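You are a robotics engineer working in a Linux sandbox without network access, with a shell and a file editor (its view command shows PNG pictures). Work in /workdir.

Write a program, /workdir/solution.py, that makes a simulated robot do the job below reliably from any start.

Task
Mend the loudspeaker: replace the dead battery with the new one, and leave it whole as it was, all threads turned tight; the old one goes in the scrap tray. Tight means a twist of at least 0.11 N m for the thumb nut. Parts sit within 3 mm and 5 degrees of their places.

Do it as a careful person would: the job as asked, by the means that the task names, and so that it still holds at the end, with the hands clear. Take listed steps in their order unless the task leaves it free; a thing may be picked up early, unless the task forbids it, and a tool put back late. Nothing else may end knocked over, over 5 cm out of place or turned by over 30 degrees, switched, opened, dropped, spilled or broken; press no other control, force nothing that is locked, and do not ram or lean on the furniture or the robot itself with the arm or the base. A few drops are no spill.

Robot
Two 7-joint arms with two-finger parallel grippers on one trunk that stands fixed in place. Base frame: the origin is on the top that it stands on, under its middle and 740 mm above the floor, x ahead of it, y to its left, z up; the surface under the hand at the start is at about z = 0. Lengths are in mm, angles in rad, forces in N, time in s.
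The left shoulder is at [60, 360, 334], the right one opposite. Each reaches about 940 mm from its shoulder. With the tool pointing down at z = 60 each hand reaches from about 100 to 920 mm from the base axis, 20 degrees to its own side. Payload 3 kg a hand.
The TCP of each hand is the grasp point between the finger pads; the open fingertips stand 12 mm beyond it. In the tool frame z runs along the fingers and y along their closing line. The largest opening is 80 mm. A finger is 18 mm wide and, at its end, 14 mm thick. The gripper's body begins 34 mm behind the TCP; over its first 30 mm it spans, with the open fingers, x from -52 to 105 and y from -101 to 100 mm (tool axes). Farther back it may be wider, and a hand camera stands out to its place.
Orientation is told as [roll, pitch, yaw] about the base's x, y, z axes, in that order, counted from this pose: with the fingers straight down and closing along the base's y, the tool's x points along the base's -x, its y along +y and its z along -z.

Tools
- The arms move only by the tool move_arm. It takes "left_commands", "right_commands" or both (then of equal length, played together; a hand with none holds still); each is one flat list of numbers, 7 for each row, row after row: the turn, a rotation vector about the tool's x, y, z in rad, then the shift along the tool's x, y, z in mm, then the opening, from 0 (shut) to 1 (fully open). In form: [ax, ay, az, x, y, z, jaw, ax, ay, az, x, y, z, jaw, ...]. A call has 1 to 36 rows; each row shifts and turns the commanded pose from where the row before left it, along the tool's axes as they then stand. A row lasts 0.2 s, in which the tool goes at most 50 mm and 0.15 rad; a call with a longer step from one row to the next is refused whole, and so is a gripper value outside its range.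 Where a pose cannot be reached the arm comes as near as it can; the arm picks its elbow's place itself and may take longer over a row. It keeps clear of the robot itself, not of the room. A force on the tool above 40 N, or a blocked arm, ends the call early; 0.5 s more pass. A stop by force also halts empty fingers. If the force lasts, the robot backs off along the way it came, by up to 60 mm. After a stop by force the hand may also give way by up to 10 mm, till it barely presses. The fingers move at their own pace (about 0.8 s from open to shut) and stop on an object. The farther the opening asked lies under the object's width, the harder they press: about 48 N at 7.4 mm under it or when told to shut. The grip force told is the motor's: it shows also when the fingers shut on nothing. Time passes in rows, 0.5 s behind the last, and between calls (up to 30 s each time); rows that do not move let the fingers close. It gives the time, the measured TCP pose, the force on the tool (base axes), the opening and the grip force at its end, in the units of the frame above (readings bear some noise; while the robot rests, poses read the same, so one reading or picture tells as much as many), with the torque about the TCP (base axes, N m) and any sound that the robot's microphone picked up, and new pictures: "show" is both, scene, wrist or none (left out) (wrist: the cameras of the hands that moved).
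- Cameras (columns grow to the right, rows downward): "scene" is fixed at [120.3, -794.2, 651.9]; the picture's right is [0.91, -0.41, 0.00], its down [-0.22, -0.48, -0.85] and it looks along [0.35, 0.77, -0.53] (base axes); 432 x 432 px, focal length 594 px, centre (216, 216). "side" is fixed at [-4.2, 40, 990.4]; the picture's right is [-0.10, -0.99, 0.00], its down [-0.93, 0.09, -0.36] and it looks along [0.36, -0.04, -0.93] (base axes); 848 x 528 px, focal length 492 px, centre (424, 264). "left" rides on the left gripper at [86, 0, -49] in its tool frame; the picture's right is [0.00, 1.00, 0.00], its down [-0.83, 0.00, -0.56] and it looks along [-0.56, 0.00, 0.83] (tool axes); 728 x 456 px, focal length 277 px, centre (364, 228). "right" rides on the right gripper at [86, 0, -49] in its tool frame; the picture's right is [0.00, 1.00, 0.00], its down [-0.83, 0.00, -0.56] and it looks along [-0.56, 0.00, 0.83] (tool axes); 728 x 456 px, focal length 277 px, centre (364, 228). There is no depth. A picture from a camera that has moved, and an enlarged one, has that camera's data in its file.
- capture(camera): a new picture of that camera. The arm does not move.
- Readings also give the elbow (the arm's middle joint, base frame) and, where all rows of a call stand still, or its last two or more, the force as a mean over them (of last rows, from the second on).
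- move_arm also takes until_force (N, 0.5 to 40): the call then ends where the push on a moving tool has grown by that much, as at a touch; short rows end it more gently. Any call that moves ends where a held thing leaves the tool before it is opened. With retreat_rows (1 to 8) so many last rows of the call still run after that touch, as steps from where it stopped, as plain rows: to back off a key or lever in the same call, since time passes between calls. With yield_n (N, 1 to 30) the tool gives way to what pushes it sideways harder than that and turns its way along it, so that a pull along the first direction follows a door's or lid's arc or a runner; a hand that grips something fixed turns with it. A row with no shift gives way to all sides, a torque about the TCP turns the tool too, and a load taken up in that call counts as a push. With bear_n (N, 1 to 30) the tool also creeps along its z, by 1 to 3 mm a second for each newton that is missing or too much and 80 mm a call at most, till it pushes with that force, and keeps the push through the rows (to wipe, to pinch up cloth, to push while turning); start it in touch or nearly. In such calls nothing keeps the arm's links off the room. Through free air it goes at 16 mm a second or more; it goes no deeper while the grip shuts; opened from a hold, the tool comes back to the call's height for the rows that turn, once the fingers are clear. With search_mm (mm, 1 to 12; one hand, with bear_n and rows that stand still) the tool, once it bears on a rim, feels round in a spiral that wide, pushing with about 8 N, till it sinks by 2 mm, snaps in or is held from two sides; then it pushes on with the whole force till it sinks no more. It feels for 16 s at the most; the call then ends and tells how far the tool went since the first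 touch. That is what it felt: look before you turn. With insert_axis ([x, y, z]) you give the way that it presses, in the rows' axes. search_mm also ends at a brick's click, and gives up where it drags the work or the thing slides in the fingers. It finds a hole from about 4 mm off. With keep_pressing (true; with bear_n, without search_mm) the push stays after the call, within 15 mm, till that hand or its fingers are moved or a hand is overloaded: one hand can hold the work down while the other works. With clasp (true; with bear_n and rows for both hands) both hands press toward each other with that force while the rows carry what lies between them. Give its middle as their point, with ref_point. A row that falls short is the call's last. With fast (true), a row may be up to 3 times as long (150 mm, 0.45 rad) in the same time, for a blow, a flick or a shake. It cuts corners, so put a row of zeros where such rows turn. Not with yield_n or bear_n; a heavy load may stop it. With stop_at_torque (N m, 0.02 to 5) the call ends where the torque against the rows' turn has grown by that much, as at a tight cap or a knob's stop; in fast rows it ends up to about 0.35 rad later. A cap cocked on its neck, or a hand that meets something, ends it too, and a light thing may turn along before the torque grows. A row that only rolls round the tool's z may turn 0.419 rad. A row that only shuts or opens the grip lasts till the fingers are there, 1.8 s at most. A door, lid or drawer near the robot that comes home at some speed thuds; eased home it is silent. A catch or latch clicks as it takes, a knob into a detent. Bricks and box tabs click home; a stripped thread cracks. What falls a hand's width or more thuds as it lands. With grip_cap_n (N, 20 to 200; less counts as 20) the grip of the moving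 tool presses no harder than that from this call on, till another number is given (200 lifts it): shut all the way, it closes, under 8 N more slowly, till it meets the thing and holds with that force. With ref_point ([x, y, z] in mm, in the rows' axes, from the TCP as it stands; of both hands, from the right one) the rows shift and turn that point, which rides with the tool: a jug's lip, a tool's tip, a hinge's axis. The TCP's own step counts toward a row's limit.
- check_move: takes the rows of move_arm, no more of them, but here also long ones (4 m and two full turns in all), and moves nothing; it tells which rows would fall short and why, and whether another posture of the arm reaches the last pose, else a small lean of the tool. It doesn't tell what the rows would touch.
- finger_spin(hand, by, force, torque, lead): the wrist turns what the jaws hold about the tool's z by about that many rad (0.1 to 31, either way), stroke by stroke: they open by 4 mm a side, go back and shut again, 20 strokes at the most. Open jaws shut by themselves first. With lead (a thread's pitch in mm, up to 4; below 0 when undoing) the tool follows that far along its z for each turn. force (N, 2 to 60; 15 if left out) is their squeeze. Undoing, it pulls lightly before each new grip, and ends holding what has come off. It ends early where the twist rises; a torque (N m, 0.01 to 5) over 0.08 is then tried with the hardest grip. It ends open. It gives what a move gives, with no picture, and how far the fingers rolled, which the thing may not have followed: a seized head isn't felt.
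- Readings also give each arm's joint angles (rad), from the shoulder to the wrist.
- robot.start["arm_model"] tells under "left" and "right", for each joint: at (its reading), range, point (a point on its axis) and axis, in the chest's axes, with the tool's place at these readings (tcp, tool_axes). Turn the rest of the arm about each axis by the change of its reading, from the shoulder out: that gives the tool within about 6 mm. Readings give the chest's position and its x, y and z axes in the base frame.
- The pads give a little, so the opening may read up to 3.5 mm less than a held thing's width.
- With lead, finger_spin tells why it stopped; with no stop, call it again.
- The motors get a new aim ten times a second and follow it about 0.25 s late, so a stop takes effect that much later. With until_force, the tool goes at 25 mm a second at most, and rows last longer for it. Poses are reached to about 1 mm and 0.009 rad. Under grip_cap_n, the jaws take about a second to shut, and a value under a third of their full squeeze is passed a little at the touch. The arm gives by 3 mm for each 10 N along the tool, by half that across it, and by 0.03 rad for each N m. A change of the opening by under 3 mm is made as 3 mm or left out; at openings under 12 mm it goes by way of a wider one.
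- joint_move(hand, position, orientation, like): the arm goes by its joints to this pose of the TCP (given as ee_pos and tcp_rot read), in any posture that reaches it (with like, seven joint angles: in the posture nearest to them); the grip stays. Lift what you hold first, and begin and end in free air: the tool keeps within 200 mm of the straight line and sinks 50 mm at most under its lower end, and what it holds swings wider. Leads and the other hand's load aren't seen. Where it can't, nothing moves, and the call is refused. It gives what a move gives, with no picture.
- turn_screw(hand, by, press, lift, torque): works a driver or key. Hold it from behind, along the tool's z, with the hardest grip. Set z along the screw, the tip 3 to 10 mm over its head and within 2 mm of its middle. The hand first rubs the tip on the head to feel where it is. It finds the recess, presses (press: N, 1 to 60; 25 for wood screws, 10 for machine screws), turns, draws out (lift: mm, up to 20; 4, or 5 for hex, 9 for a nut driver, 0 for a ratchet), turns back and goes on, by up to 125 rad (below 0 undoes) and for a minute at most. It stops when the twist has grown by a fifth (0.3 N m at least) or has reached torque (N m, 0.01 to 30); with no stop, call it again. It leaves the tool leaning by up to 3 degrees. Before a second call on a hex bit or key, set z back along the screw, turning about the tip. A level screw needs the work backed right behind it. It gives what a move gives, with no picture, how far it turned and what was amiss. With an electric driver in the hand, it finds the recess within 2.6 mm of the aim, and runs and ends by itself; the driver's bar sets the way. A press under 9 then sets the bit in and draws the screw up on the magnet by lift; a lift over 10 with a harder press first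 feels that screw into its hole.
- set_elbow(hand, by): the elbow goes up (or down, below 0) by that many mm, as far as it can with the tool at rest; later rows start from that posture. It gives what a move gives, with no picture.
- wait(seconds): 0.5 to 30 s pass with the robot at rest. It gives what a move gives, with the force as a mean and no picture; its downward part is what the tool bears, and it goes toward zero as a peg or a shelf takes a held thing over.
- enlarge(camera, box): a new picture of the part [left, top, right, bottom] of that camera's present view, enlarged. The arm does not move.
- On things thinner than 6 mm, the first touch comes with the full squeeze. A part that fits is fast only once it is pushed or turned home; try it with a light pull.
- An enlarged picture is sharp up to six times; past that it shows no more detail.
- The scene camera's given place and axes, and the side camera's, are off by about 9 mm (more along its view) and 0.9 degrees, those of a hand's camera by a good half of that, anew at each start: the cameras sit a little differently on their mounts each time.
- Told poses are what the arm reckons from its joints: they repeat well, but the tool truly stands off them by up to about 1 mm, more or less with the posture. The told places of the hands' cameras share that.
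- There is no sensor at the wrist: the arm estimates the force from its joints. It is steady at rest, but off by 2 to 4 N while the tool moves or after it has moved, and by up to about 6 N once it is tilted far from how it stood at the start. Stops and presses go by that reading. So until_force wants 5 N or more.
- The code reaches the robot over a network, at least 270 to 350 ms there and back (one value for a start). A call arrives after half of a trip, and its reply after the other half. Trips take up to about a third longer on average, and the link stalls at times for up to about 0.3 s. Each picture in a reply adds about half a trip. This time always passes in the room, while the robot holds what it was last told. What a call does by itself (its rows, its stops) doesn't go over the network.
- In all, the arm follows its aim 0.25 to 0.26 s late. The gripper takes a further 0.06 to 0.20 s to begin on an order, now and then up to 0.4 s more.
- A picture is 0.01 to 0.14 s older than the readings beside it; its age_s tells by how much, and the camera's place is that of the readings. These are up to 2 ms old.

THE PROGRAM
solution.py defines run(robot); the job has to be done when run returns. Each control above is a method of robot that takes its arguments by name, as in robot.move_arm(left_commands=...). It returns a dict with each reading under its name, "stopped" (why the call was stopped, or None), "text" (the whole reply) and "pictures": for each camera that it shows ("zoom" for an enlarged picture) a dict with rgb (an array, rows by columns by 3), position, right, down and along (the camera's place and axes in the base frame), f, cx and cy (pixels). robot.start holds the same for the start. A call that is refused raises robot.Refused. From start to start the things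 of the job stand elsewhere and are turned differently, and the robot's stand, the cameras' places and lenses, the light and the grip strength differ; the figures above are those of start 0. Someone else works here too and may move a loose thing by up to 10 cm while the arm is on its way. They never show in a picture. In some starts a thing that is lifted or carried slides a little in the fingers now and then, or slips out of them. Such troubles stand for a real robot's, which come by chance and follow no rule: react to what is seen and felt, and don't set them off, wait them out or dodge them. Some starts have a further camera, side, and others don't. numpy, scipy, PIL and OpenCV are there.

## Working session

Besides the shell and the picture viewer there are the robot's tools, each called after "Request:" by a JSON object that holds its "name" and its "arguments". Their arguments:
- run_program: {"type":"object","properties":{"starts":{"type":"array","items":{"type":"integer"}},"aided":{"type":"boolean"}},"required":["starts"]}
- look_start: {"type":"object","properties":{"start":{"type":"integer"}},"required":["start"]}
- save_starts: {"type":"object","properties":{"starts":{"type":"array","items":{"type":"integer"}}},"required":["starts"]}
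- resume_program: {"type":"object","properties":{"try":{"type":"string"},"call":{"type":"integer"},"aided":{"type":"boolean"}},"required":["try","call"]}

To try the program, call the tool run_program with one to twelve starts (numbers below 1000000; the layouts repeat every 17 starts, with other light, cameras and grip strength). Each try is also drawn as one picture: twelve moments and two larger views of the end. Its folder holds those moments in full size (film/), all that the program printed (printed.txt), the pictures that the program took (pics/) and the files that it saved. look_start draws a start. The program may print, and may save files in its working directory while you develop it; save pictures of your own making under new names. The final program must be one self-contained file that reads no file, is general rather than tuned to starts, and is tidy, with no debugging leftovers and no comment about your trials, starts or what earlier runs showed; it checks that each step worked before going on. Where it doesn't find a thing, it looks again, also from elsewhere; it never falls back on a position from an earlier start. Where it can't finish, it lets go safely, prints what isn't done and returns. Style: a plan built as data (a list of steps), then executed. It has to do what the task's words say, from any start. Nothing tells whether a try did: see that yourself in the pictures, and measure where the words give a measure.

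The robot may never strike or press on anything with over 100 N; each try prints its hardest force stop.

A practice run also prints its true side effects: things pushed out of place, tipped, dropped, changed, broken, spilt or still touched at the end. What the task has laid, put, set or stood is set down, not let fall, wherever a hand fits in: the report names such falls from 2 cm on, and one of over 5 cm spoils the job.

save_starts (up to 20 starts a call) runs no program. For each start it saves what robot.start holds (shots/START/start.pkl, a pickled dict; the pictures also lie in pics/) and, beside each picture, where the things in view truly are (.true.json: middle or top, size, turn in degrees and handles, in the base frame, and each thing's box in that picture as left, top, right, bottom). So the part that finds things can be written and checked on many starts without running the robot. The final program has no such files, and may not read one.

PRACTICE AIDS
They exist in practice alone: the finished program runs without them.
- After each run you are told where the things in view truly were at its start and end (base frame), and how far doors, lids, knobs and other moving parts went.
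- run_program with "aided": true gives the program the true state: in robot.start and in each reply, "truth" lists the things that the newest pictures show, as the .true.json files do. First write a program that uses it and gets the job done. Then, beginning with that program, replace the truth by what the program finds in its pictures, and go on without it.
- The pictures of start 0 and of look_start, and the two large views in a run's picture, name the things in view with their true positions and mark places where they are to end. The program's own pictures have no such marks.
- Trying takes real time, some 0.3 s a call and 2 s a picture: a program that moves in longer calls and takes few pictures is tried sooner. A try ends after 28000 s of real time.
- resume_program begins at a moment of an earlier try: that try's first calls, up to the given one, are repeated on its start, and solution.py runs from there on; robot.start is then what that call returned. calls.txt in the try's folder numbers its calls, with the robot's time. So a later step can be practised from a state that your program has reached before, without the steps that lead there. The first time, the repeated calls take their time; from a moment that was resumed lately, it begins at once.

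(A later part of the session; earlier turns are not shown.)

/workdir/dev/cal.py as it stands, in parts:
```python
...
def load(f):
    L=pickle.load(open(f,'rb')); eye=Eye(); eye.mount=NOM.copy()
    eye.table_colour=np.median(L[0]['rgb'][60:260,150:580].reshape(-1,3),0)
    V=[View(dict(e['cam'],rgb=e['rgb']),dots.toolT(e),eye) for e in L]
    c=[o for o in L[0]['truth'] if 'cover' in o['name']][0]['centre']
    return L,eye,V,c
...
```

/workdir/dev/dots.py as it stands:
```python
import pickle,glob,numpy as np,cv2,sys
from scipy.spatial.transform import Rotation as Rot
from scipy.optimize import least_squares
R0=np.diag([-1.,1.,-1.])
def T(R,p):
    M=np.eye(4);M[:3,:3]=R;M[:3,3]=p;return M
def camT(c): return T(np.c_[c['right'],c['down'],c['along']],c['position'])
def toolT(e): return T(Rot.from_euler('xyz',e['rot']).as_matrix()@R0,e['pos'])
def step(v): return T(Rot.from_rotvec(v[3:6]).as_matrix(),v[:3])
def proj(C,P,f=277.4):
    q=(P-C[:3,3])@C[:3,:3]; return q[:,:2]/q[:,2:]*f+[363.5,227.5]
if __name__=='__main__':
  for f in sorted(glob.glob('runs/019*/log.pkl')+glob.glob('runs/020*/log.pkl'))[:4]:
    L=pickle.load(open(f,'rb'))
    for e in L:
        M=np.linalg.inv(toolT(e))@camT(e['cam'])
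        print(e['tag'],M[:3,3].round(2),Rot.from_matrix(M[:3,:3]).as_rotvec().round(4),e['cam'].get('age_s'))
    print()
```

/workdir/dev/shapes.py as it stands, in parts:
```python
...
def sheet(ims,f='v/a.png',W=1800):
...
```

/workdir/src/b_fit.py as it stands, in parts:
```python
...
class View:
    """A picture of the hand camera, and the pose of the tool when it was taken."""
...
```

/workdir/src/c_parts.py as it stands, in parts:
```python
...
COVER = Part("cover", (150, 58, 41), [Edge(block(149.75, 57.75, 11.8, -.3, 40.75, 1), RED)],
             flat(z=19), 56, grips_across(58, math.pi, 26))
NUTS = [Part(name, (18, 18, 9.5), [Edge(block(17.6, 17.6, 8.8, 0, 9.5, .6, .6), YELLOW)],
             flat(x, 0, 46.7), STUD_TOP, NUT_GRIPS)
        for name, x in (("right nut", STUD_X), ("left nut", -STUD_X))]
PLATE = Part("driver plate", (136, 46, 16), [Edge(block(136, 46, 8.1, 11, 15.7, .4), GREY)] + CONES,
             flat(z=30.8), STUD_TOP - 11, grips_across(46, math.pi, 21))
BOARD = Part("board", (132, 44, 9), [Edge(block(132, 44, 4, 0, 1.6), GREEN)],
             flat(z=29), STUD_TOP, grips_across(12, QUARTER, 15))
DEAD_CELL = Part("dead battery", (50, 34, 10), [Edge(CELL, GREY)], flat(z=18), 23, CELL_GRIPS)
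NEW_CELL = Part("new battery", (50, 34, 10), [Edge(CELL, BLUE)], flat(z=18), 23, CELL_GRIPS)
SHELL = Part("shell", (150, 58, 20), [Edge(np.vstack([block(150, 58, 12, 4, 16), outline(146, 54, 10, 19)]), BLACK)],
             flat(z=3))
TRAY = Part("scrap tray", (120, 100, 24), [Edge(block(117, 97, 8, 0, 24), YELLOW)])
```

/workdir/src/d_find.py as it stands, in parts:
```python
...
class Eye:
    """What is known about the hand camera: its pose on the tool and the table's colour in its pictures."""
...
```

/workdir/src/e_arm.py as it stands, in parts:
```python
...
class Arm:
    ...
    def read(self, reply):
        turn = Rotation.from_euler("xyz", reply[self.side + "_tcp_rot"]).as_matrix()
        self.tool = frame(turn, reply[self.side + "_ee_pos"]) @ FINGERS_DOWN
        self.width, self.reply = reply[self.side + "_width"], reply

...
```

Request:
{"name": "run_program", "arguments": {"starts": [0], "aided": true}}

```text
start 0: the program ran to its end; ended at 579 s after 203 calls; force stops 0; side effects: none; picture: runs/022_start0/film.png
truly, at the start (base frame, mm): new battery middle [201.0, -104.0, 5.0], turned -62.0 degrees; grille cover middle [318.0, 30.0, 40.0], turned -90.0 degrees; scrap tray top [366.0, -155.0, 4.0], turned -103.0 degrees; power bank sleeve middle [468.0, -425.0, 41.0], turned -90.0 degrees; leaflet middle [586.0, -18.0, 133.0], turned -95.0 degrees; upper cell spacer middle [403.0, -490.0, 12.0], turned -90.0 degrees; scrap tray middle [366.0, -155.0, 12.0], turned 77.0 degrees; round cell middle [258.0, -380.0, 36.0], turned -90.0 degrees; lower cell spacer middle [338.0, -490.0, 7.0], turned -90.0 degrees; round cell middle [258.0, -414.0, 36.0], turned -90.0 degrees; round cell middle [258.0, -448.0, 36.0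], turned -90.0 degrees; round cell middle [258.0, -482.0, 36.0], turned -90.0 degrees; usb module middle [408.0, -605.0, 6.0], turned -90.0 degrees; leaflet middle [637.0, -690.0, 133.0], turned -90.0 degrees; round cell middle [258.0, -516.0, 36.0], turned -90.0 degrees
truly, at the end (base frame, mm): new battery middle [168.0, -169.0, 5.0], turned -51.0 degrees; amplifier board middle [430.0, 35.0, 5.0], turned -89.0 degrees; driver plate middle [325.0, 351.0, 8.0], turned -89.0 degrees; thumb nut middle [324.0, 231.0, 5.0], turned 117.0 degrees; thumb nut middle [384.0, 215.0, 5.0], turned 118.0 degrees; grille cover middle [205.0, 35.0, 21.0], turned -90.0 degrees; dead battery middle [368.0, -163.0, 9.0], turned -90.0 degrees; scrap tray top [366.0, -155.0, 4.0], turned -103.0 degrees; scrap tray middle [366.0, -155.0, 12.0], turned 77.0 degrees; round cell middle [258.0, -380.0, 36.0], turned -90.0 degrees; speaker back shell middle [318.0, 30.0, 28.0], turned -90.0 degrees; round cell middle [258.0, -414.0, 36.0], turned -90.0 degrees; round cell middle [258.0, -448.0, 36.0], turned -90.0 degrees; round cell middle [258.0, -482.0, 36.0], turned -90.0 degrees; round cell middle [258.0, -516.0, 36.0], turned -90.0 degrees; lower cell spacer middle [338.0, -490.0, 7.0], turned -90.0 degrees
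While trying to take off the cover: the cover did not come off.
While trying to take off the cover: the cover did not come off.
While trying to put in the new battery: the fingers missed the new battery.
While trying to put in the new battery: the fingers missed the new battery.
While trying to put in the new battery: the fingers missed the new battery.
While trying to put in the new battery: the fingers missed the new battery.
While trying to put in the new battery: the fingers missed the new battery.
Not done: put in the new battery; put back the board; put back the driver plate; screw the right nut tight; screw the left nut tight; clip the cover on; stand b cpu 15
```

```bash
cd /workdir; cut -c1-210 runs/022_start0/out.txt | head -120
```

```text
== lift the hands clear
#1 t5 fold_away (251.0 470.2 699.3 | 28.6 t0.3) d[1.0, 0.2, -0.7] F[0.7, -1.0, 0.1] Tz-0.18 w80.0
#2 t6 fold_away (537.9 -304.2 379.8 | 0.0 t0.1) d[-0.1, 0.3, -0.2] F[0.3, -0.8, -0.2] Tz0.02 w80.0
== find the speaker and map the bench
#3 t11 map_bench>find_speaker>look_from>look (300.0 -58.2 379.8 | 90.1 t17.2) d[0.0, -0.2, -0.2] F[0.3, -3.9, 0.8] Tz-0.02 w80.0
#4 t14 map_bench>look_from>look (312.9 35.8 134.9 | 89.9 t0.3) d[0.3, -0.5, -0.1] F[-0.1, -0.9, -0.1] Tz-0.09 w80.0
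#5 t18 map_bench>look (312.8 36.7 134.7 | 179.8 t0.2) d[0.2, 0.4, -0.3] F[1.3, -1.9, -0.8] Tz-0.12 w80.0
#6 t24 map_bench>look (313.4 36.0 134.5 | -0.3 t0.2) d[0.8, -0.3, -0.5] F[0.7, 0.2, 0.2] Tz0.00 w80.0
#7 t26 map_bench>look (312.6 -34.1 134.6 | -0.2 t0.3) d[0.2, -0.4, -0.4] F[0.1, 1.0, 1.7] Tz-0.01 w80.0
#8 t30 map_bench>look_from>look (280.2 -9.7 380.1 | -0.2 t17.0) d[0.3, 0.1, 0.1] F[0.4, -0.5, 0.0] Tz-0.03 w80.0
#9 t37 map_bench>look_from>look (518.5 -70.3 379.5 | -179.9 t0.1) d[0.6, -0.5, -0.5] F[-0.2, 0.8, 0.3] Tz-0.05 w80.0
     spot v5 scrap tray (365.7 -154.5 -0.0 | 76.8 t0.0)
     spot v5 new battery (200.9 -104.8 -0.0 | 118.5 t0.0)
== take off the cover
#10 t44 remove>survey>look_from>look (303.3 -88.0 380.8 | 90.1 t17.3) d[0.4, -0.2, 0.8] F[-0.2, -1.1, 1.0] Tz-0.02 w80.0
     spot v7 scrap tray (368.4 -154.5 -0.0 | 76.9 t0.0)
     spot v7 new battery (200.5 -103.8 -0.0 | 118.9 t0.0)
#11 t48 remove>take_out>inspect_speaker>look_from>look (317.3 30.9 105.5 | 90.1 t0.2) d[-0.6, 0.7, 0.5] F[-0.1, -1.7, -0.8] Tz0.04 w80.0
     fit v8 cover (317.9 30.2 19.0 | -90.0 t0.0) -> (317.9 30.2 19.0 | -90.0 t0.0) a0.86 TRUE [318.0, 30.0] -90.0 0 z19.0
#12 t52 remove>take_out>grasp (318.4 30.9 45.5 | 90.1 t0.2) d[0.5, 0.7, 0.5] F[-0.6, -1.0, -1.1] Tz0.04 w68.0
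#13 t54 remove>take_out>grasp>look (318.2 30.8 45.2 | 89.7 t0.3) d[0.3, 0.6, 0.2] F[-0.9, -0.7, -0.5] Tz0.03 w57.4
     fit v9 cover (317.9 30.2 19.0 | -90.0 t0.0) -> (318.1 30.5 19.0 | -89.9 t0.0) a0.47 TRUE [318.0, 30.0] -90.0 0 z19.0
     fit v9 cover (318.1 30.5 19.0 | -89.9 t0.0) -> (318.1 30.4 18.9 | -90.0 t0.2) a0.47 TRUE [318.0, 30.0] -90.0 0 z19.0
#14 t56 remove>unclip (318.8 30.7 45.3 | 89.6 t0.4) d[-13.1, 0.5, 0.3] F[-1.9, 0.4, -0.5] Tz0.06 w57.4 stopped in row 6 (right hand): the force on the tool changed by as much as was asked; the commanded pose no
#15 t58 remove>unclip (318.4 30.6 46.4 | 89.6 t0.2) d[-0.4, -0.1, 0.1] F[-1.1, 0.2, -1.7] Tz0.01 w57.4
#16 t59 remove>unclip (318.3 30.5 47.6 | 89.6 t0.1) d[-0.5, -0.2, 0.3] F[-1.1, 0.2, -4.3] Tz-0.04 w57.4
#17 t60 remove>unclip (317.8 31.0 45.5 | 90.0 t0.3) d[-0.1, 0.8, 0.5] F[-1.6, -0.6, -0.6] Tz-0.02 w57.4
#18 t63 remove>unclip (318.3 31.0 45.4 | 89.9 t0.2) d[-13.6, 0.8, 0.4] F[-4.0, 0.7, -1.9] Tz-0.11 w57.4 stopped in row 8 (right hand): the force on the tool changed by as much as was asked; the commanded pose n
#19 t64 remove>unclip (318.0 30.8 45.4 | 90.0 t0.1) d[-0.3, -0.2, -1.0] F[-4.0, 1.3, -4.1] Tz-0.23 w57.4
#20 t65 remove>unclip (317.9 30.6 45.8 | 90.1 t0.1) d[-0.4, -0.4, -1.6] F[-4.0, 1.4, -6.2] Tz-0.22 w57.4
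#21 t66 remove>unclip (317.9 30.3 46.9 | 90.0 t0.1) d[-0.4, -0.7, -1.5] F[-4.5, 1.2, -6.6] Tz-0.25 w57.4
#22 t67 remove>unclip (318.8 29.8 49.0 | 90.2 t0.2) d[0.5, -1.2, -0.4] F[-1.5, -0.2, -5.3] Tz-0.20 w57.4
#23 t68 remove>unclip (318.0 30.3 47.5 | 90.1 t0.8) d[0.1, 0.1, 2.5] F[-2.4, 1.5, 3.4] Tz-0.20 w57.4
#24 t72 remove>unclip (318.1 30.3 47.2 | 90.0 t0.4) d[-13.8, 0.1, 2.2] F[-4.5, 0.1, 1.5] Tz-0.10 w57.4 stopped in row 10 (right hand): the force on the tool changed by as much as was asked; the commanded pose n
#25 t72 remove>unclip (318.0 30.3 47.2 | 90.1 t0.4) d[-0.1, 0.0, -1.0] F[-3.4, 2.5, 1.5] Tz-0.22 w57.4
#26 t74 remove>unclip (317.9 30.2 47.4 | 90.2 t0.3) d[-0.2, -0.1, -1.8] F[-2.9, 2.6, -0.3] Tz-0.22 w57.4
#27 t75 remove>unclip (318.1 30.1 47.7 | 90.1 t0.7) d[0.0, -0.2, -2.5] F[-4.9, 1.9, -2.1] Tz-0.16 w57.4
#28 t76 remove>unclip (318.2 30.1 47.5 | 90.1 t0.6) d[0.3, -0.1, 2.5] F[-6.4, 1.0, 7.7] Tz-0.16 w57.4
#29 t78 remove>unclip>let_go (318.1 30.2 47.4 | 90.1 t0.6) d[0.2, 0.0, 2.4] F[-1.5, -0.5, -1.8] Tz-0.11 w67.4
While trying to take off the cover: the cover did not come off.
#30 t84 remove>survey>look_from>look (301.1 -90.5 375.6 | 90.3 t17.1) d[-1.8, -2.7, -4.4] F[-0.5, -0.9, 0.3] Tz0.08 w80.0
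     spot v10 scrap tray (367.8 -153.7 -0.0 | 77.3 t0.0)
     spot v10 new battery (200.9 -103.0 -0.0 | 118.9 t0.0)
#31 t88 remove>take_out>inspect_speaker>look_from>look (317.8 30.0 103.3 | 90.3 t0.4) d[-0.1, -0.2, -1.7] F[-0.2, -0.5, -0.6] Tz-0.08 w80.0
     fit v11 cover (317.9 30.2 19.0 | -90.0 t0.0) -> (318.2 30.4 19.0 | -89.8 t0.0) a0.85 TRUE [318.0, 30.0] -90.0 0 z19.0
#32 t92 remove>take_out>grasp (318.4 30.8 43.8 | 90.2 t0.4) d[0.2, 0.4, -1.2] F[-0.7, -1.1, -0.3] Tz0.10 w68.0
#33 t94 remove>take_out>grasp>look (318.3 30.7 43.9 | 90.2 t0.4) d[0.1, 0.3, -1.1] F[-0.7, -1.2, -0.4] Tz0.08 w57.4
     fit v12 cover (318.2 30.4 19.0 | -89.8 t0.0) -> (317.8 30.6 19.0 | -89.4 t0.0) a0.35 TRUE [318.0, 30.0] -90.0 0 z19.0
     fit v12 cover (317.8 30.6 19.0 | -89.4 t0.0) -> (318.2 30.4 18.7 | -89.8 t0.4) a0.41 TRUE [318.0, 30.0] -90.0 0 z19.0
#34 t97 remove>unclip (318.6 30.7 44.0 | 90.1 t0.4) d[-13.6, 0.2, -1.0] F[-1.5, -0.6, 0.2] Tz0.06 w57.4 stopped in row 5 (right hand): the force on the tool changed by as much as was asked; the commanded pose n
#35 t98 remove>unclip (318.5 30.4 45.1 | 90.2 t0.3) d[-0.1, -0.3, 0.1] F[-0.4, -1.1, -0.4] Tz0.04 w57.4
#36 t100 remove>unclip (318.6 30.2 46.0 | 90.2 t0.3) d[0.0, -0.5, 0.0] F[-0.5, -1.6, -3.8] Tz0.00 w57.4
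#37 t100 remove>unclip (318.3 30.4 47.0 | 90.2 t0.3) d[-0.3, -0.3, 0.0] F[-0.3, -1.7, -3.9] Tz0.00 w57.4
#38 t102 remove>unclip (318.7 30.3 47.9 | 90.2 t0.3) d[0.1, -0.4, -0.1] F[-0.1, -1.6, -3.5] Tz-0.01 w57.4
#39 t103 remove>unclip (318.4 30.6 45.1 | 90.1 t0.2) d[0.2, 0.2, 0.1] F[-1.0, -0.5, -3.1] Tz0.10 w57.4
#40 t106 remove>unclip (319.1 30.6 44.7 | 90.1 t0.6) d[-13.1, 0.1, -0.3] F[-1.9, -2.0, -2.3] Tz-0.02 w57.4 stopped in row 8 (right hand): the force on the tool changed by as much as was asked; the commanded pos
#41 t106 remove>unclip (319.0 30.5 45.9 | 90.1 t0.4) d[-0.1, -0.1, 0.2] F[-2.9, -1.0, -5.5] Tz-0.05 w57.4
#42 t108 remove>unclip (319.0 30.4 46.2 | 90.0 t0.5) d[-0.1, -0.2, -0.5] F[-3.3, -0.7, -5.9] Tz-0.03 w57.4
#43 t108 remove>unclip (319.9 30.2 48.3 | 90.1 t0.2) d[0.8, -0.4, 0.6] F[-1.4, -1.5, -4.7] Tz-0.05 w57.4
#44 t110 remove>unclip (318.3 30.7 45.7 | 90.1 t0.4) d[0.1, 0.3, 0.7] F[-1.2, -1.1, -4.2] Tz-0.10 w57.4
#45 t113 remove>unclip (318.8 30.9 45.2 | 90.1 t0.4) d[-13.4, 0.4, 0.2] F[-3.0, -0.1, -4.5] Tz-0.08 w57.4 stopped in row 10 (right hand): the force on the tool changed by as much as was asked; the commanded pos
#46 t114 remove>unclip (318.5 30.5 45.6 | 90.1 t0.3) d[-0.3, -0.4, -0.6] F[-2.7, 0.7, -5.1] Tz-0.07 w57.4
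#47 t115 remove>unclip (319.5 30.2 47.6 | 90.2 t0.6) d[0.7, -0.7, 0.4] F[-0.4, -0.4, -5.1] Tz0.06 w57.4
#48 t116 remove>unclip (318.5 30.1 46.6 | 90.2 t0.7) d[0.3, -0.3, 1.6] F[-1.0, 1.1, -1.8] Tz-0.03 w57.4
#49 t118 remove>unclip>let_go (318.8 29.8 45.5 | 90.2 t0.6) d[0.6, -0.6, 0.5] F[0.4, -0.1, -1.2] Tz0.03 w67.4
While trying to take off the cover: the cover did not come off.
#50 t123 remove>survey>look_from>look (299.4 -87.8 379.8 | 90.0 t17.3) d[-3.8, -0.2, -0.2] F[-1.6, -1.4, -1.8] Tz-0.01 w80.0
     spot v13 scrap tray (366.4 -154.2 0.0 | 76.7 t0.0)
     spot v13 new battery (200.4 -104.0 -0.0 | 118.9 t0.0)
#51 t128 remove>take_out>inspect_speaker>look_from>look (318.1 30.3 104.5 | 89.9 t0.2) d[-0.1, -0.1, -0.5] F[-0.8, -0.7, 0.7] Tz0.11 w80.0
     fit v14 cover (318.2 30.4 19.0 | -89.8 t0.0) -> (317.7 30.7 19.0 | -90.2 t0.0) a0.85 TRUE [318.0, 30.0] -90.0 0 z19.0
#52 t132 remove>take_out>grasp (317.5 30.7 45.1 | 89.9 t0.2) d[-0.2, -0.0, 0.1] F[0.1, 0.8, -0.3] Tz0.02 w68.0
#53 t134 remove>take_out>grasp>look (317.8 30.6 45.3 | 89.9 t0.2) d[0.1, -0.1, 0.3] F[0.0, 0.8, -0.4] Tz0.03 w57.4
     fit v15 cover (317.7 30.7 19.0 | -90.2 t0.0) -> (317.8 30.5 19.0 | -90.6 t0.0) a0.34 TRUE [318.0, 30.0] -90.0 0 z19.0
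     fit v15 cover (317.8 30.5 19.0 | -90.6 t0.0) -> (317.8 30.5 19.0 | -90.2 t0.4) a0.47 TRUE [318.0, 30.0] -90.0 0 z19.0
#54 t136 remove>unclip (318.5 30.3 45.0 | 90.0 t0.2) d[-13.2, -0.4, 0.0] F[-1.6, 0.1, -0.4] Tz0.00 w57.4 stopped in row 5 (right hand): the force on the tool changed by as much as was asked; the commanded pose 
#55 t138 remove>unclip (318.4 30.7 45.7 | 90.0 t0.2) d[-0.1, 0.4, -0.3] F[-1.7, -0.4, -2.8] Tz-0.02 w57.4
#56 t139 remove>unclip (318.4 30.8 46.9 | 90.0 t0.1) d[-0.1, 0.5, -0.1] F[-1.5, -0.1, -2.9] Tz-0.02 w57.4
#57 t140 remove>unclip (318.3 30.6 47.9 | 89.9 t0.2) d[-0.2, 0.3, -0.1] F[-1.1, 0.2, -4.6] Tz-0.11 w57.4
#58 t141 remove>unclip (318.3 30.5 45.4 | 89.9 t0.2) d[0.6, -0.2, 0.4] F[-0.7, 0.1, -3.1] Tz-0.10 w57.4
#59 t144 remove>unclip (318.8 30.6 45.5 | 90.1 t0.2) d[-12.9, -0.1, 0.5] F[-3.4, -0.8, -1.3] Tz-0.14 w57.4 stopped in row 8 (right hand): the force on the tool changed by as much as was asked; the commanded pos
#60 t144 remove>unclip (318.4 30.8 45.6 | 89.9 t0.3) d[-0.4, 0.2, -0.9] F[-3.7, -2.5, -1.2] Tz0.00 w57.4
#61 t146 remove>unclip (318.0 31.3 46.0 | 89.8 t0.4) d[-0.8, 0.7, -1.5] F[-3.0, -1.8, -3.9] Tz-0.01 w57.4
#62 t147 remove>unclip (318.5 30.8 47.5 | 89.9 t0.3) d[-0.3, 0.2, -1.0] F[-2.9, -0.5, -4.2] Tz-0.02 w57.4
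#63 t148 remove>unclip (318.4 31.0 47.9 | 89.8 t0.4) d[-0.4, 0.4, -1.6] F[-2.6, -2.0, -4.7] Tz-0.02 w57.4
#64 t149 remove>unclip (318.0 30.8 45.1 | 89.7 t0.2) d[0.3, 0.1, 0.1] F[-2.1, -1.3, -2.6] Tz-0.05 w57.4
#65 t152 remove>unclip (318.7 30.6 45.4 | 89.9 t0.2) d[-13.0, -0.1, 0.4] F[-4.3, -3.6, 0.4] Tz0.20 w57.4 stopped in row 10 (right hand): the force on the tool changed by as much as was asked; the commanded pose
#66 t153 remove>unclip (318.3 30.9 45.4 | 89.9 t0.2) d[-0.4, 0.3, -1.0] F[-3.0, -2.9, -2.9] Tz0.20 w57.4
#67 t154 remove>unclip (318.5 30.9 45.7 | 90.0 t0.4) d[-0.2, 0.3, -1.7] F[-3.4, -1.5, -4.9] Tz0.21 w57.4
#68 t155 remove>unclip (318.3 31.0 46.9 | 89.8 t0.6) d[-0.4, 0.4, -1.5] F[-2.3, -2.5, -5.6] Tz0.04 w57.4
#69 t157 remove>unclip (318.7 30.3 47.7 | 89.6 t0.3) d[0.0, -0.3, -1.7] F[0.2, -0.7, -1.4] Tz0.01 w57.4 heard: pop
#70 t158 remove>unclip (318.1 30.8 49.0 | 89.6 t0.4) d[0.4, 0.1, -1.0] F[0.3, -0.4, -1.7] Tz-0.05 w57.4
#71 t162 remove>lay_aside>lower>look_from>look (204.4 36.1 79.1 | 89.9 t0.5) d[-0.6, 1.0, -2.2] F[1.3, -0.8, 0.1] Tz-0.03 w57.4
     fit v16 cover (204.5 35.9 52.8 | -90.2 t0.7) -> (204.4 35.9 52.8 | -90.1 t0.7) a0.49 TRUE [204.0, 36.0] -90.0 0 z53.0
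#72 t167 remove>lay_aside>lower (205.0 35.6 26.0 | 89.9 t0.4) d[-0.0, 0.6, 4.7] F[-1.1, 1.4, -1.0] Tz0.02 w57.4 stopped in row 22 (right hand): the force on the tool changed by as much as was asked; the command
     gap -0.3
#73 t168 remove>lay_aside>let_go (204.9 35.6 25.9 | 89.9 t0.4) d[-0.1, 0.0, -0.1] F[-1.1, 1.6, -0.9] Tz0.01 w67.4
#74 t171 remove>lay_aside>look (205.6 36.5 85.7 | 89.9 t0.3) d[0.6, 0.9, -0.3] F[0.4, 0.6, 0.1] Tz-0.03 w67.4
     fit v17 cover (205.1 35.6 0.0 | -90.4 t0.0) -> (205.0 35.8 -0.0 | -90.2 t0.0) a0.87 TRUE [205.0, 35.0] -90.0 0 z0.0
== unscrew the right nut
#75 t176 remove>survey>look_from>look (303.2 -86.6 380.8 | 90.2 t17.3) d[0.5, 0.7, 0.8] F[-0.8, -2.2, -0.5] Tz0.03 w80.0
     spot v18 scrap tray (368.4 -154.1 -0.0 | 76.5 t0.0)
     spot v18 new battery (200.9 -103.4 -0.0 | 119.0 t0.0)
     spot v18 cover (205.9 35.3 -0.0 | -90.1 t0.0)
#76 t181 remove>unscrew>inspect_speaker>look_from>look (317.7 30.4 111.6 | 89.8 t0.1) d[-0.0, -0.3, -0.2] F[-0.1, 1.1, 0.8] Tz-0.01 w80.0
     fit v19 driver plate (317.7 30.7 30.8 | -90.2 t0.0) -> (318.3 30.6 30.8 | -90.0 t0.0) a0.92 TRUE [318.0, 30.0] -90.0 0 z31.0
#77 t186 remove>unscrew>look_from>look (318.6 -27.6 91.2 | -34.5 t0.3) d[0.3, -0.2, 0.2] F[0.3, -1.4, -1.9] Tz0.15 w27.4
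#78 t189 remove>unscrew (318.8 -27.6 60.9 | -34.8 t0.1) d[0.5, -0.2, -0.1] F[0.9, -2.8, -1.1] Tz0.07 w27.4
#79 t190 remove>unscrew>stroke (318.7 -27.6 61.1 | -34.8 t0.0) d[0.4, -0.2, 0.1] F[0.8, -2.8, -1.1] Tz0.08 w27.4
#80 t191 remove>unscrew>stroke (318.7 -27.6 61.0 | -34.8 t0.1) d[0.4, -0.2, 0.0] F[0.7, -2.8, -1.1] Tz0.08 w27.4
#81 t195 remove>unscrew>stroke (318.2 -27.8 61.5 | -130.6 t0.1) d[-0.1, -0.4, -0.1] F[0.2, 0.3, 4.0] Tz0.07 w17.0
#82 t199 remove>unscrew>stroke (318.5 -27.1 60.5 | -35.1 t0.1) d[0.2, 0.3, -1.1] F[2.2, -2.3, -0.6] Tz0.00 w26.9
#83 t200 remove>unscrew>stroke (318.4 -27.2 60.5 | -34.5 t0.1) d[0.1, 0.2, -1.1] F[2.0, -2.0, -0.3] Tz0.00 w26.9
#84 t204 remove>unscrew>stroke (317.8 -27.2 62.1 | -130.7 t0.1) d[-0.5, 0.2, -0.1] F[0.0, -0.3, 3.0] Tz-0.05 w16.3
#85 t207 remove>unscrew>stroke (318.5 -27.2 61.7 | -35.1 t0.1) d[0.2, 0.2, -0.5] F[-0.8, -1.7, -1.6] Tz0.06 w27.4
#86 t208 remove>unscrew>stroke (318.6 -27.4 61.5 | -34.0 t0.1) d[0.3, 0.0, -0.7] F[-0.9, -0.9, -0.9] Tz0.00 w27.4
#87 t212 remove>unscrew>stroke (318.3 -27.7 62.0 | -130.4 t0.1) d[0.0, -0.3, -0.8] F[-0.6, -0.2, -0.2] Tz0.03 w16.3
#88 t216 remove>unscrew>stroke (318.5 -27.7 61.3 | -34.5 t0.2) d[0.2, -0.3, -1.5] F[-0.6, 0.4, -0.2] Tz0.08 w27.4
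#89 t217 remove>unscrew>stroke (318.1 -27.6 62.3 | -34.0 t0.2) d[-0.2, -0.2, -0.5] F[-0.3, 0.5, -0.5] Tz-0.01 w27.4
#90 t220 remove>unscrew>stroke (317.6 -27.4 62.7 | -130.4 t0.2) d[-0.7, 0.0, -0.6] F[0.1, 0.3, -0.5] Tz-0.05 w16.8
```

```bash
cd /workdir; cut -c1-200 runs/022_start0/out.txt | sed -n '121,$p' | grep -v "stroke" | sed 's/remove>//; s/look_from>look/LF/; s/stopped in row/STOP/; s/ (right hand): the force on the tool changed.*//' | head -130
```

```text
#106 t264 unscrew>look (318.1 -28.2 65.4 | -130.6 t0.0) d[-0.2, -0.8, -0.3] F[0.7, 1.0, -1.3] Tz0.01 w16.3
#107 t266 unscrew>look (318.1 -28.3 68.6 | -130.6 t0.0) d[-0.2, -0.9, -0.6] F[0.3, 0.3, -2.0] Tz-0.12 w16.3
     fit v22 driver plate (318.3 30.6 30.8 | -90.0 t0.0) -> (318.3 29.6 31.3 | -89.7 t0.2) a0.88 TRUE [318.0, 30.0] -90.0 0 z31.0
     fit v21 driver plate (318.3 30.6 30.8 | -90.0 t0.0) -> (318.2 29.7 30.9 | -89.7 t0.2) a0.85 TRUE [318.0, 30.0] -90.0 0 z31.0
     fit v21 right nut (318.3 -27.4 51.4 | -90.0 t0.0) -> (319.1 -27.6 51.4 | -87.0 t0.0) a0.78 TRUE [318.0, -28.0] 120.0 0 z51.0
     fit v22 right nut (319.1 -27.7 54.6 | -87.0 t0.0) -> (318.8 -28.0 54.4 | -86.9 t1.9) a0.84 TRUE [318.0, -28.0] 120.0 0 z54.0
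#108 t270 lay_aside>lower>LF (382.7 214.7 67.9 | -133.4 t0.2) d[-1.3, 0.2, -1.1] F[1.6, 1.1, -1.7] Tz0.02 w16.3
     fit v23 right nut (383.4 214.9 53.7 | -89.7 t2.1) -> (383.3 214.8 53.7 | -89.6 t2.8) a0.77 TRUE [383.0, 215.0] 117.0 0 z54.0
#109 t276 lay_aside>lower (383.6 215.2 14.3 | -133.4 t0.8) d[-0.5, 0.8, 5.3] F[-0.3, 0.8, 0.2] Tz-0.02 w16.3 STOP 22
     gap 0.3
#110 t277 lay_aside>let_go (383.7 215.2 14.2 | -133.4 t0.8) d[0.1, 0.0, -0.1] F[-0.1, 0.9, -0.4] Tz-0.01 w26.4
#111 t278 lay_aside>look (383.7 215.2 74.3 | -133.4 t0.8) d[0.1, 0.0, 0.0] F[0.2, 0.7, 0.9] Tz-0.10 w26.4
     fit v24 right nut (384.6 215.8 0.0 | -89.8 t0.0) -> (384.0 216.0 0.0 | -89.8 t0.0) a0.73 TRUE [384.0, 215.0] 118.0 0 z0.0
== unscrew the left nut
#112 t287 survey>LF (304.2 -87.3 379.4 | 90.2 t17.3) d[0.9, 0.1, -0.6] F[1.8, -0.9, 0.6] Tz-0.06 w79.5
     spot v25 scrap tray (365.8 -153.7 -0.0 | 76.8 t0.0)
     spot v25 new battery (200.1 -103.8 -0.0 | 119.0 t0.0)
     spot v25 cover (205.1 35.0 -0.0 | -90.1 t0.0)
     spot v25 right nut (384.1 214.9 -0.0 | 0.0 t0.0)
#113 t292 unscrew>inspect_speaker>LF (318.0 30.6 111.9 | 90.1 t0.3) d[-0.3, 0.0, 0.1] F[2.6, 0.3, -0.7] Tz-0.03 w79.5
     fit v26 driver plate (318.3 30.6 30.8 | -90.0 t0.0) -> (318.1 30.1 30.8 | -89.7 t0.0) a0.95 TRUE [318.0, 30.0] -90.0 0 z31.0
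#114 t297 unscrew>LF (318.1 87.8 90.9 | -27.0 t0.1) d[0.3, -0.3, -0.1] F[0.0, -0.3, -0.7] Tz-0.02 w26.9
#115 t299 unscrew (318.9 88.0 61.5 | -27.0 t0.1) d[1.1, -0.1, 0.5] F[0.3, -2.0, 0.1] Tz0.08 w26.9
#143 t374 unscrew>look (317.6 87.9 65.3 | -122.7 t0.1) d[-0.2, -0.2, -0.4] F[1.7, 0.7, -0.6] Tz0.02 w16.8
#144 t376 unscrew>look (317.7 87.8 68.1 | -122.7 t0.1) d[-0.1, -0.3, -1.1] F[1.0, 1.0, -2.2] Tz-0.04 w16.8
     fit v29 driver plate (318.1 30.1 30.8 | -89.7 t0.0) -> (318.4 30.5 30.6 | -89.6 t0.2) a0.43 TRUE [318.0, 30.0] -89.0 0 z31.0
     fit v28 driver plate (318.1 30.1 30.8 | -89.7 t0.0) -> (318.5 30.7 30.8 | -89.5 t0.2) a0.44 TRUE [318.0, 30.0] -89.0 0 z31.0
     fit v28 left nut (317.8 88.1 51.4 | -89.7 t0.0) -> (318.0 87.9 51.4 | -89.5 t0.0) a0.60 TRUE [317.0, 88.0] 117.0 0 z51.0
     fit v29 left nut (318.1 87.8 54.2 | -89.5 t0.0) -> (317.8 87.6 54.0 | -89.5 t2.2) a0.74 TRUE [317.0, 88.0] 117.0 0 z54.0
#145 t379 lay_aside>lower>LF (323.5 229.2 68.0 | -122.7 t0.1) d[-1.1, -0.8, -0.9] F[0.7, -0.6, 0.1] Tz-0.01 w16.8
     fit v30 left nut (323.6 229.0 53.9 | -89.5 t2.2) -> (323.5 228.8 53.8 | -89.4 t2.5) a0.75 TRUE [323.0, 229.0] 117.0 0 z54.0
#146 t385 lay_aside>lower (323.9 231.0 14.0 | -122.7 t0.4) d[-0.8, 0.9, 4.9] F[0.4, -1.6, -0.3] Tz0.08 w16.8 STOP 22
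     gap -0.1
#147 t386 lay_aside>let_go (323.9 231.0 14.0 | -122.7 t0.4) d[0.0, 0.0, 0.0] F[0.5, -1.3, -0.8] Tz0.08 w26.9
#148 t388 lay_aside>look (323.5 230.2 74.0 | -122.7 t0.5) d[-0.4, -0.8, 0.0] F[0.3, 0.6, -2.9] Tz-0.14 w26.9
     fit v31 left nut (324.2 230.9 0.0 | -89.5 t0.0) -> (323.8 231.2 0.0 | -90.7 t0.0) a0.90 TRUE [324.0, 231.0] 117.0 0 z0.0
== take out the driver plate
#149 t396 survey>LF (305.5 -88.7 379.8 | 90.0 t17.2) d[2.4, -0.8, -0.2] F[-1.2, -1.2, 0.1] Tz0.02 w80.0
#150 t397 survey>LF (305.6 -88.6 379.7 | 90.2 t17.3) d[2.5, -0.7, -0.3] F[-1.2, -1.2, 0.1] Tz0.03 w80.0
     spot v32 scrap tray (368.8 -154.4 -0.0 | 77.4 t0.0)
     spot v32 new battery (200.8 -103.5 -0.0 | 119.1 t0.0)
     spot v32 cover (205.8 34.7 -0.0 | -90.0 t0.0)
     spot v32 right nut (384.7 214.6 -0.0 | 0.0 t0.0)
     spot v32 left nut (324.3 229.6 -0.0 | 180.0 t0.0)
#151 t402 take_out>inspect_speaker>LF (318.5 30.6 112.3 | 90.2 t0.3) d[0.4, 0.5, 0.5] F[2.6, -0.5, 0.3] Tz-0.06 w80.0
     fit v33 driver plate (318.1 30.1 30.8 | -89.7 t0.0) -> (318.2 30.5 30.8 | -89.4 t0.0) a0.97 TRUE [318.0, 30.0] -89.0 0 z31.0
#152 t406 take_out>grasp (318.1 31.2 51.9 | 90.7 t0.2) d[-0.1, 0.7, 0.1] F[1.0, 0.3, 0.3] Tz-0.03 w56.0
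#153 t408 take_out>grasp>look (318.0 31.1 51.9 | 90.7 t0.2) d[-0.2, 0.6, 0.1] F[1.1, 0.4, 0.2] Tz-0.03 w45.4
     fit v34 driver plate (318.2 30.5 30.8 | -89.4 t0.0) -> (317.8 30.7 30.8 | -89.3 t0.0) a0.95 TRUE [318.0, 30.0] -89.0 0 z30.0
     fit v34 driver plate (317.8 30.7 30.8 | -89.3 t0.0) -> (317.9 30.7 31.0 | -89.4 t0.1) a0.98 TRUE [318.0, 30.0] -89.0 0 z30.0
#154 t414 lay_aside>lower>LF (324.5 350.3 76.8 | 90.7 t0.3) d[-0.7, -0.1, 0.7] F[0.1, 1.1, -2.0] Tz0.09 w45.4
     fit v35 driver plate (324.3 349.9 55.9 | -89.4 t0.0) -> (324.3 349.9 55.9 | -89.4 t0.0) a0.89 TRUE [325.0, 350.0] -89.0 0 z55.0
#155 t419 lay_aside>lower (324.7 351.3 21.4 | 90.7 t0.2) d[-0.5, 1.0, 5.3] F[2.3, -0.1, -1.2] Tz-0.03 w45.4 STOP 22
     gap 0.3
#156 t420 lay_aside>let_go (324.2 350.7 21.6 | 90.7 t0.2) d[-0.5, -0.6, 0.2] F[1.1, 0.2, -1.5] Tz0.00 w55.4
#157 t422 lay_aside>look (324.3 350.9 82.1 | 90.7 t0.2) d[-0.4, -0.4, 0.7] F[0.4, 0.3, -0.3] Tz-0.13 w55.4
     fit v36 driver plate (324.5 351.0 0.0 | -89.4 t0.0) -> (324.8 351.3 0.0 | -89.4 t0.0) a0.99 TRUE [325.0, 351.0] -89.0 0 z0.0
== take out the board
#158 t429 survey>LF (302.1 -89.1 378.7 | 89.9 t17.0) d[-1.1, -1.6, -1.3] F[2.7, -1.6, -0.5] Tz-0.09 w80.0
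     spot v37 scrap tray (366.5 -153.4 -0.0 | 77.0 t0.0)
     spot v37 new battery (201.1 -103.1 -0.0 | 118.9 t0.0)
     spot v37 cover (205.8 35.4 -0.0 | -90.0 t0.0)
     spot v37 right nut (384.7 215.4 0.0 | 0.0 t0.0)
     spot v37 left nut (324.4 230.5 0.0 | 180.0 t0.0)
     spot v37 driver plate (325.3 351.9 -0.0 | -89.3 t0.0)
#159 t436 take_out>inspect_speaker>LF (317.7 29.2 104.5 | 0.7 t0.2) d[-0.5, -1.3, 0.5] F[0.0, -0.7, 0.3] Tz-0.03 w80.0
     fit v38 board (318.2 30.5 29.0 | -89.4 t0.0) -> (318.4 31.1 29.0 | -89.1 t0.0) a0.79 TRUE [318.0, 30.0] -89.0 0 z29.0
#160 t441 take_out>grasp (317.9 31.3 44.1 | 0.7 t0.3) d[-0.5, 0.2, 0.1] F[0.2, -0.4, 1.4] Tz-0.04 w21.9
#161 t442 take_out>grasp>look (317.5 31.4 44.3 | 0.6 t0.3) d[-0.9, 0.3, 0.3] F[-1.1, -0.4, 0.9] Tz-0.09 w10.7
     fit v39 board (318.4 31.1 29.0 | -89.1 t0.0) -> (318.6 31.3 29.0 | -89.0 t0.0) a0.33 TRUE [318.0, 31.0] -89.0 0 z29.0
     fit v39 board (318.6 31.3 29.0 | -89.0 t0.0) -> (318.8 30.9 28.4 | -88.3 t1.3) a0.35 TRUE [318.0, 31.0] -89.0 0 z29.0
#162 t446 lay_aside>lower>LF (428.8 34.5 69.9 | 0.7 t0.3) d[-0.1, -0.6, -0.4] F[1.5, -2.9, 0.1] Tz0.02 w10.7
     fit v40 board (430.1 33.9 54.0 | -88.3 t1.2) -> (430.1 34.1 54.1 | -88.8 t1.2) a0.52 TRUE [430.0, 34.0] -89.0 0 z55.0
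#163 t452 lay_aside>lower (429.1 35.7 15.7 | 1.0 t0.4) d[0.2, 0.8, 5.5] F[0.5, 0.0, 1.3] Tz-0.11 w10.7 STOP 22
     gap 0.5
#164 t453 lay_aside>let_go (429.2 35.6 15.6 | 1.0 t0.4) d[0.1, -0.1, -0.1] F[1.2, 0.1, -0.6] Tz-0.02 w20.6
#165 t454 lay_aside>look (428.7 35.0 75.0 | 1.0 t0.4) d[-0.4, -0.7, -0.7] F[-0.3, -1.6, -1.1] Tz-0.08 w20.6
     fit v41 board (430.2 35.8 0.0 | -89.1 t0.0) -> (430.1 35.1 -0.0 | -88.9 t0.0) a0.86 TRUE [430.0, 35.0] -89.0 0 z0.0
== put the dead battery in the scrap tray
#166 t461 scrap>find>LF (366.7 -185.8 319.3 | 90.1 t17.2) d[0.2, -0.4, -0.7] F[1.7, -0.4, 0.3] Tz-0.08 w79.7
     spot v42 scrap tray (368.1 -156.3 -0.0 | 77.4 t0.0)
#167 t465 scrap>take_out>inspect_speaker>LF (318.1 31.1 95.2 | 90.8 t0.2) d[-0.3, 0.0, -0.1] F[0.1, -0.1, 1.5] Tz-0.05 w79.7
     fit v43 dead battery (318.4 31.1 18.0 | -89.1 t0.0) -> (318.1 34.2 18.0 | -89.2 t0.0) a0.71 TRUE [318.0, 30.0] -89.0 0 z18.0
#168 t470 scrap>take_out>grasp (318.6 34.3 35.0 | 90.7 t0.2) d[0.5, 0.1, -0.3] F[-0.7, -1.2, 2.3] Tz-0.04 w43.7
#169 t471 scrap>take_out>grasp>look (318.7 34.2 35.0 | 90.7 t0.1) d[0.6, -0.0, -0.3] F[0.0, -1.5, 1.3] Tz-0.04 w32.6
     fit v44 dead battery (318.1 34.2 18.0 | -89.2 t0.0) -> (318.7 30.7 18.0 | -89.7 t0.0) a0.58 TRUE [319.0, 30.0] -89.0 0 z18.0
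     fit v44 dead battery (318.7 30.7 18.0 | -89.7 t0.0) -> (318.7 30.2 18.5 | -89.6 t0.7) a0.57 TRUE [319.0, 30.0] -89.0 0 z18.0
#170 t476 scrap>LF (368.0 -152.7 90.7 | 91.0 t0.2) d[-0.1, 0.1, -0.3] F[0.8, -0.6, -1.8] Tz-0.04 w32.6
     fit v45 scrap tray (368.1 -156.3 -0.0 | 77.4 t0.0) -> (367.1 -155.4 0.0 | 76.9 t0.0) a0.80 TRUE [366.0, -155.0] 77.0 0 z0.0
#171 t478 scrap>lower>LF (369.0 -152.9 50.8 | 91.5 t0.2) d[0.9, -0.1, -0.2] F[1.4, -1.1, 0.5] Tz0.03 w32.6
     fit v46 dead battery (369.0 -156.9 34.3 | -88.8 t0.7) -> (369.3 -151.0 34.0 | -88.1 t6.9) a0.63 TRUE [369.0, -157.0] -88.0 0 z34.0
#172 t482 scrap>lower (368.3 -160.7 23.2 | 90.4 t6.2) d[0.5, -0.2, 7.2] F[0.7, 1.1, -0.5] Tz0.01 w32.6 STOP 15
#173 t484 scrap>lower (368.2 -160.8 21.0 | 90.4 t6.2) d[0.4, -0.3, 5.0] F[1.3, 1.1, 0.3] Tz0.03 w32.6 STOP 4
     gap -0.0
#174 t485 scrap>let_go (368.1 -160.8 21.0 | 90.4 t6.2) d[-0.1, 0.0, 0.0] F[1.0, 0.9, -0.2] Tz0.03 w42.7
#175 t487 scrap>LF (368.0 -161.4 81.2 | 90.4 t6.2) d[-0.2, -0.6, 0.2] F[1.2, -0.3, -0.7] Tz-0.05 w42.7
     fit v47 dead battery (368.6 -156.6 4.0 | -89.3 t0.0) -> (367.9 -158.8 4.0 | -89.4 t0.0) a0.70 TRUE [368.0, -163.0] -90.0 0 z4.0
== put in the new battery
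#176 t493 fit>bring>inspect_speaker>LF (382.1 35.3 114.1 | 1.2 t0.3) d[-1.0, 0.1, 1.1] F[-0.1, -1.8, -0.1] Tz-0.10 w79.7
     fit v48 shell (318.1 34.2 3.0 | -89.2 t0.0) -> (318.2 31.0 3.0 | -89.8 t0.0) a0.67 TRUE [318.0, 30.0] -90.0 0 z3.0
     grip 3 False
#177 t498 fit>bring>fetch>inspect>LF (200.8 -103.2 78.1 | 119.2 t0.2) d[-0.3, -0.1, 0.8] F[3.5, 1.2, 0.4] Tz-0.06 w79.7
     fit v49 new battery (201.1 -103.1 -0.0 | 118.9 t0.0) -> (201.4 -104.3 -0.0 | 117.9 t0.0) a1.00 TRUE [201.0, -104.0] -62.0 0 z0.0
     grip 0 True
#178 t500 fit>bring>fetch>inspect>LF (201.3 -105.0 78.3 | 118.1 t0.2) d[-0.1, -0.7, 1.0] F[2.4, 3.2, 0.1] Tz-0.04 w79.7
     fit v50 new battery (201.4 -104.3 -0.0 | -62.1 t0.0) -> (201.4 -104.7 0.0 | -61.9 t0.0) a1.00 TRUE [201.0, -104.0] -62.0 0 z0.0
     grip 0 True
#179 t505 fit>bring>fetch>grasp (201.1 -104.2 17.7 | 118.0 t0.4) d[-0.3, 0.5, 0.4] F[0.9, -2.4, 0.2] Tz0.06 w43.7
#180 t507 fit>bring>fetch>grasp>look (200.7 -104.4 16.9 | 118.1 t0.4) d[-0.7, 0.3, -0.4] F[0.9, -2.5, 0.2] Tz-0.03 w0.0
     fit v51 new battery (201.4 -104.7 0.0 | -61.9 t0.0) -> (201.4 -104.7 0.0 | -61.9 t0.0) a0.00
#181 t509 fit>bring>fetch>grasp (200.6 -104.4 16.9 | 118.1 t0.4) d[-0.8, 0.3, -0.4] F[0.9, -2.4, 0.3] Tz-0.03 w43.8
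While trying to put in the new battery: the fingers missed the new battery.
#182 t515 fit>bring>inspect_speaker>LF (383.4 30.9 111.6 | 0.3 t0.3) d[0.2, -0.4, -1.4] F[0.0, -3.6, 0.6] Tz0.06 w79.8
     fit v52 shell (318.2 31.0 3.0 | -89.8 t0.0) -> (318.2 30.9 3.0 | -89.7 t0.0) a0.63 TRUE [318.0, 30.0] -90.0 0 z3.0
     grip 0 True
#183 t520 fit>bring>fetch>inspect>LF (200.7 -103.3 77.3 | 117.8 t0.3) d[-0.7, 1.4, -0.0] F[1.9, -1.0, -0.4] Tz-0.02 w79.8
     fit v53 new battery (201.4 -104.7 0.0 | -61.9 t0.0) -> (201.4 -104.7 0.0 | -61.9 t0.0) a0.00
#184 t525 fit>bring>fetch>inspect>find>LF (219.3 -137.2 320.4 | 89.8 t17.1) d[-0.7, -0.5, 0.4] F[-0.9, -2.0, 1.0] Tz0.04 w79.8
     spot v54 new battery (167.6 -169.2 -0.0 | -50.6 t0.0)
     grip 2 True
#185 t530 fit>bring>fetch>inspect>LF (159.8 -158.4 241.0 | 129.3 t0.0) d[-0.2, 1.5, 163.7] F[0.9, -1.4, -0.6] Tz0.00 w79.8 right hand out of reach, approached as far as the arm can: row 15
     fit v55 new battery (167.6 -169.2 -0.0 | -50.6 t0.0) -> (166.2 -167.3 -0.0 | -50.7 t0.0) a0.80 TRUE [168.0, -169.0] -51.0 0 z0.0
     grip 2 True
#186 t532 fit>bring>fetch>grasp (160.5 -157.7 236.7 | 129.3 t0.5) d[1.9, 0.3, 219.4] F[0.9, -0.8, 0.8] Tz0.06 w43.8 right hand out of reach, approached as far as the arm can: row 2 (row 2: joint 2, 4 
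#187 t533 fit>bring>fetch>grasp>look (160.6 -157.8 236.7 | 129.3 t0.5) d[0.1, -0.1, 0.0] F[0.8, -0.7, 0.7] Tz0.06 w0.0
     fit v56 new battery (166.2 -167.3 -0.0 | -50.7 t0.0) -> (166.9 -167.9 -0.0 | -50.6 t0.0) a0.80 TRUE [168.0, -169.0] -51.0 0 z0.0
#188 t535 fit>bring>fetch>grasp (160.6 -157.8 236.6 | 129.3 t0.5) d[0.1, -0.1, -0.1] F[0.9, -0.8, 0.6] Tz0.06 w44.2
While trying to put in the new battery: the fingers missed the new battery.
#189 t539 fit>bring>inspect_speaker>LF (286.4 -51.6 237.4 | 56.6 t0.4) d[-96.8, -82.9, 124.4] F[1.3, -1.5, -2.2] Tz-0.06 w80.0 right hand out of reach, approached as far as the arm can: ro
     fit v57 shell (318.2 30.9 3.0 | -89.7 t0.0) -> (317.0 28.9 3.0 | -89.8 t0.0) a0.98 TRUE [318.0, 30.0] -90.0 0 z3.0
```

```bash
cd /workdir; cat >> dev/lib.py <<'E'
PARTS={p.name:p for p in (COVER,*NUTS,PLATE,BOARD,DEAD_CELL,NEW_CELL,SHELL,TRAY)}
class Log:
    def __init__(s,run):
        s.dir=glob.glob('runs/'+run+'*')[0] if not os.path.isdir('runs/'+run) else 'runs/'+run
        s.L=pickle.load(open(s.dir+'/log.pkl','rb')); s.eye=Eye.__new__(Eye); s.eye.mount=s.L['mount']; s.eye.table_colour=s.L['table']; s.fits=s.L['fits']
    def view(s,n):
        e=s.L['views'][n]; v=View(dict(e['cam'],rgb=cv2.imdecode(e['jpg'],1)),e['tool'],s.eye); v.n=n; v.tag=e['tag']; v.truth=e['truth']; return v
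    def fit(s,n,k=0): return [f for f in s.fits if f['view']==n][k]
    def crop(s,n,k=0,**kw):
        f=s.fit(n,k); im=crop(s.view(n),[(PARTS[f['part']].edges,f['pose'])],**kw).copy(); cv2.putText(im,'%s v%d %.2f'%(s.dir[5:],n,f['agreement']),(3,16),0,.5,(0,0,255),1); return im
    def raw(s,n): return cv2.imdecode(s.L['views'][n]['jpg'],1)[...,::-1].copy()
E
python - <<'E'
exec(open('dev/lib.py').read())
L=Log('022')
sheet([L.crop(n,k) for n,k in ((43,0),(44,0),(46,0),(47,0),(9,0),(38,0),(39,0),(40,0),(48,0),(50,0),(23,0),(28,0))])
for m in L.L['moves']:
    if m[0] in (3,9,12,78,81,115,143,155,177,179,184,185,186,189,190,191): print(m[0],m[3][:3,3],m[4])
import pickle
s=pickle.load(open('shots/0/start.pkl','rb'))
for j in s['arm_model']['right']['joints']: print(j)
print({k:v for k,v in s['arm_model']['right'].items() if k!='joints'})
E
grep -A8 "^#185" runs/022_start0/out.txt | cut -c100-420 | head -20
```

```text
3 [300.  -58.2 379.8] [0.565, -0.401, 0.367, 2.307, -0.045, 1.45, -0.672]
9 [518.5 -70.3 379.5] [0.771, -0.047, -0.202, 2.0, -0.012, 1.189, -2.571]
12 [318.4  30.9  45.5] [0.841, 0.38, 0.119, 2.477, -0.14, 0.293, -0.487]
78 [318.8 -27.6  60.9] [1.011, 0.253, -0.082, 2.639, 0.086, 0.251, 1.454]
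81 [318.2 -27.8  61.5] [0.016, 0.377, 0.749, 2.592, -0.775, 0.365, -2.536]
115 [318.9  88.   61.5] [0.586, 0.461, 0.41, 2.307, -0.428, 0.44, 1.82]
143 [317.6  87.9  65.3] [-0.119, 0.913, 1.117, 2.225, -1.203, 0.866, -2.33]
155 [324.7 351.3  21.4] [-1.524, -1.241, 2.471, 1.103, 0.761, 1.03, -0.674]
177 [ 200.8 -103.2   78.1] [-0.045, -0.099, 1.295, 3.018, 0.567, 0.175, -1.393]
179 [ 201.1 -104.2   17.7] [-0.696, -0.599, 2.183, 2.803, 1.651, 0.487, -2.138]
184 [ 219.3 -137.2  320.4] [0.044, -1.101, 0.855, 2.683, 0.473, 1.541, -1.155]
185 [ 159.8 -158.4  241. ] [0.147, -1.717, 1.026, 3.033, 1.044, 1.773, -2.016]
186 [ 160.5 -157.7  236.7] [0.136, -1.721, 1.051, 3.032, 1.061, 1.78, -2.023]
189 [286.4 -51.6 237.4] [-0.447, -1.36, 1.258, 2.606, 1.203, 1.546, -0.927]
190 [ 158.1 -157.4  238.7] [0.148, -1.721, 1.04, 3.03, 1.051, 1.78, -2.014]
191 [ 158.9 -156.1  235.2] [0.15, -1.714, 1.056, 3.032, 1.066, 1.772, -2.012]
.7] F[0.9, -1.4, -0.6] Tz0.00 w79.8 right hand out of reach, approached as far as the arm can: row 15 (row 15: joint 2, 4 at its end (1 is at the shoulder); short by 38.0 mm and 0.0 rad)
 TRUE [168.0, -169.0] -51.0 0 z0.0

.8] Tz0.06 w43.8 right hand out of reach, approached as far as the arm can: row 2 (row 2: joint 2, 4 at its end (1 is at the shoulder); short by 29.0 mm and 0.0 rad)
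7, 0.7] Tz0.06 w0.0
 TRUE [168.0, -169.0] -51.0 0 z0.0
.6] Tz0.06 w44.2

124.4] F[1.3, -1.5, -2.2] Tz-0.06 w80.0 right hand out of reach, approached as far as the arm can: row 12 (row 12: the arm would meet the robot's body; short by 8.0 mm and 0.052 rad)Traceback (most recent call last):
  File "<stdin>", line 8, in <module>
KeyError: 'joints'
```

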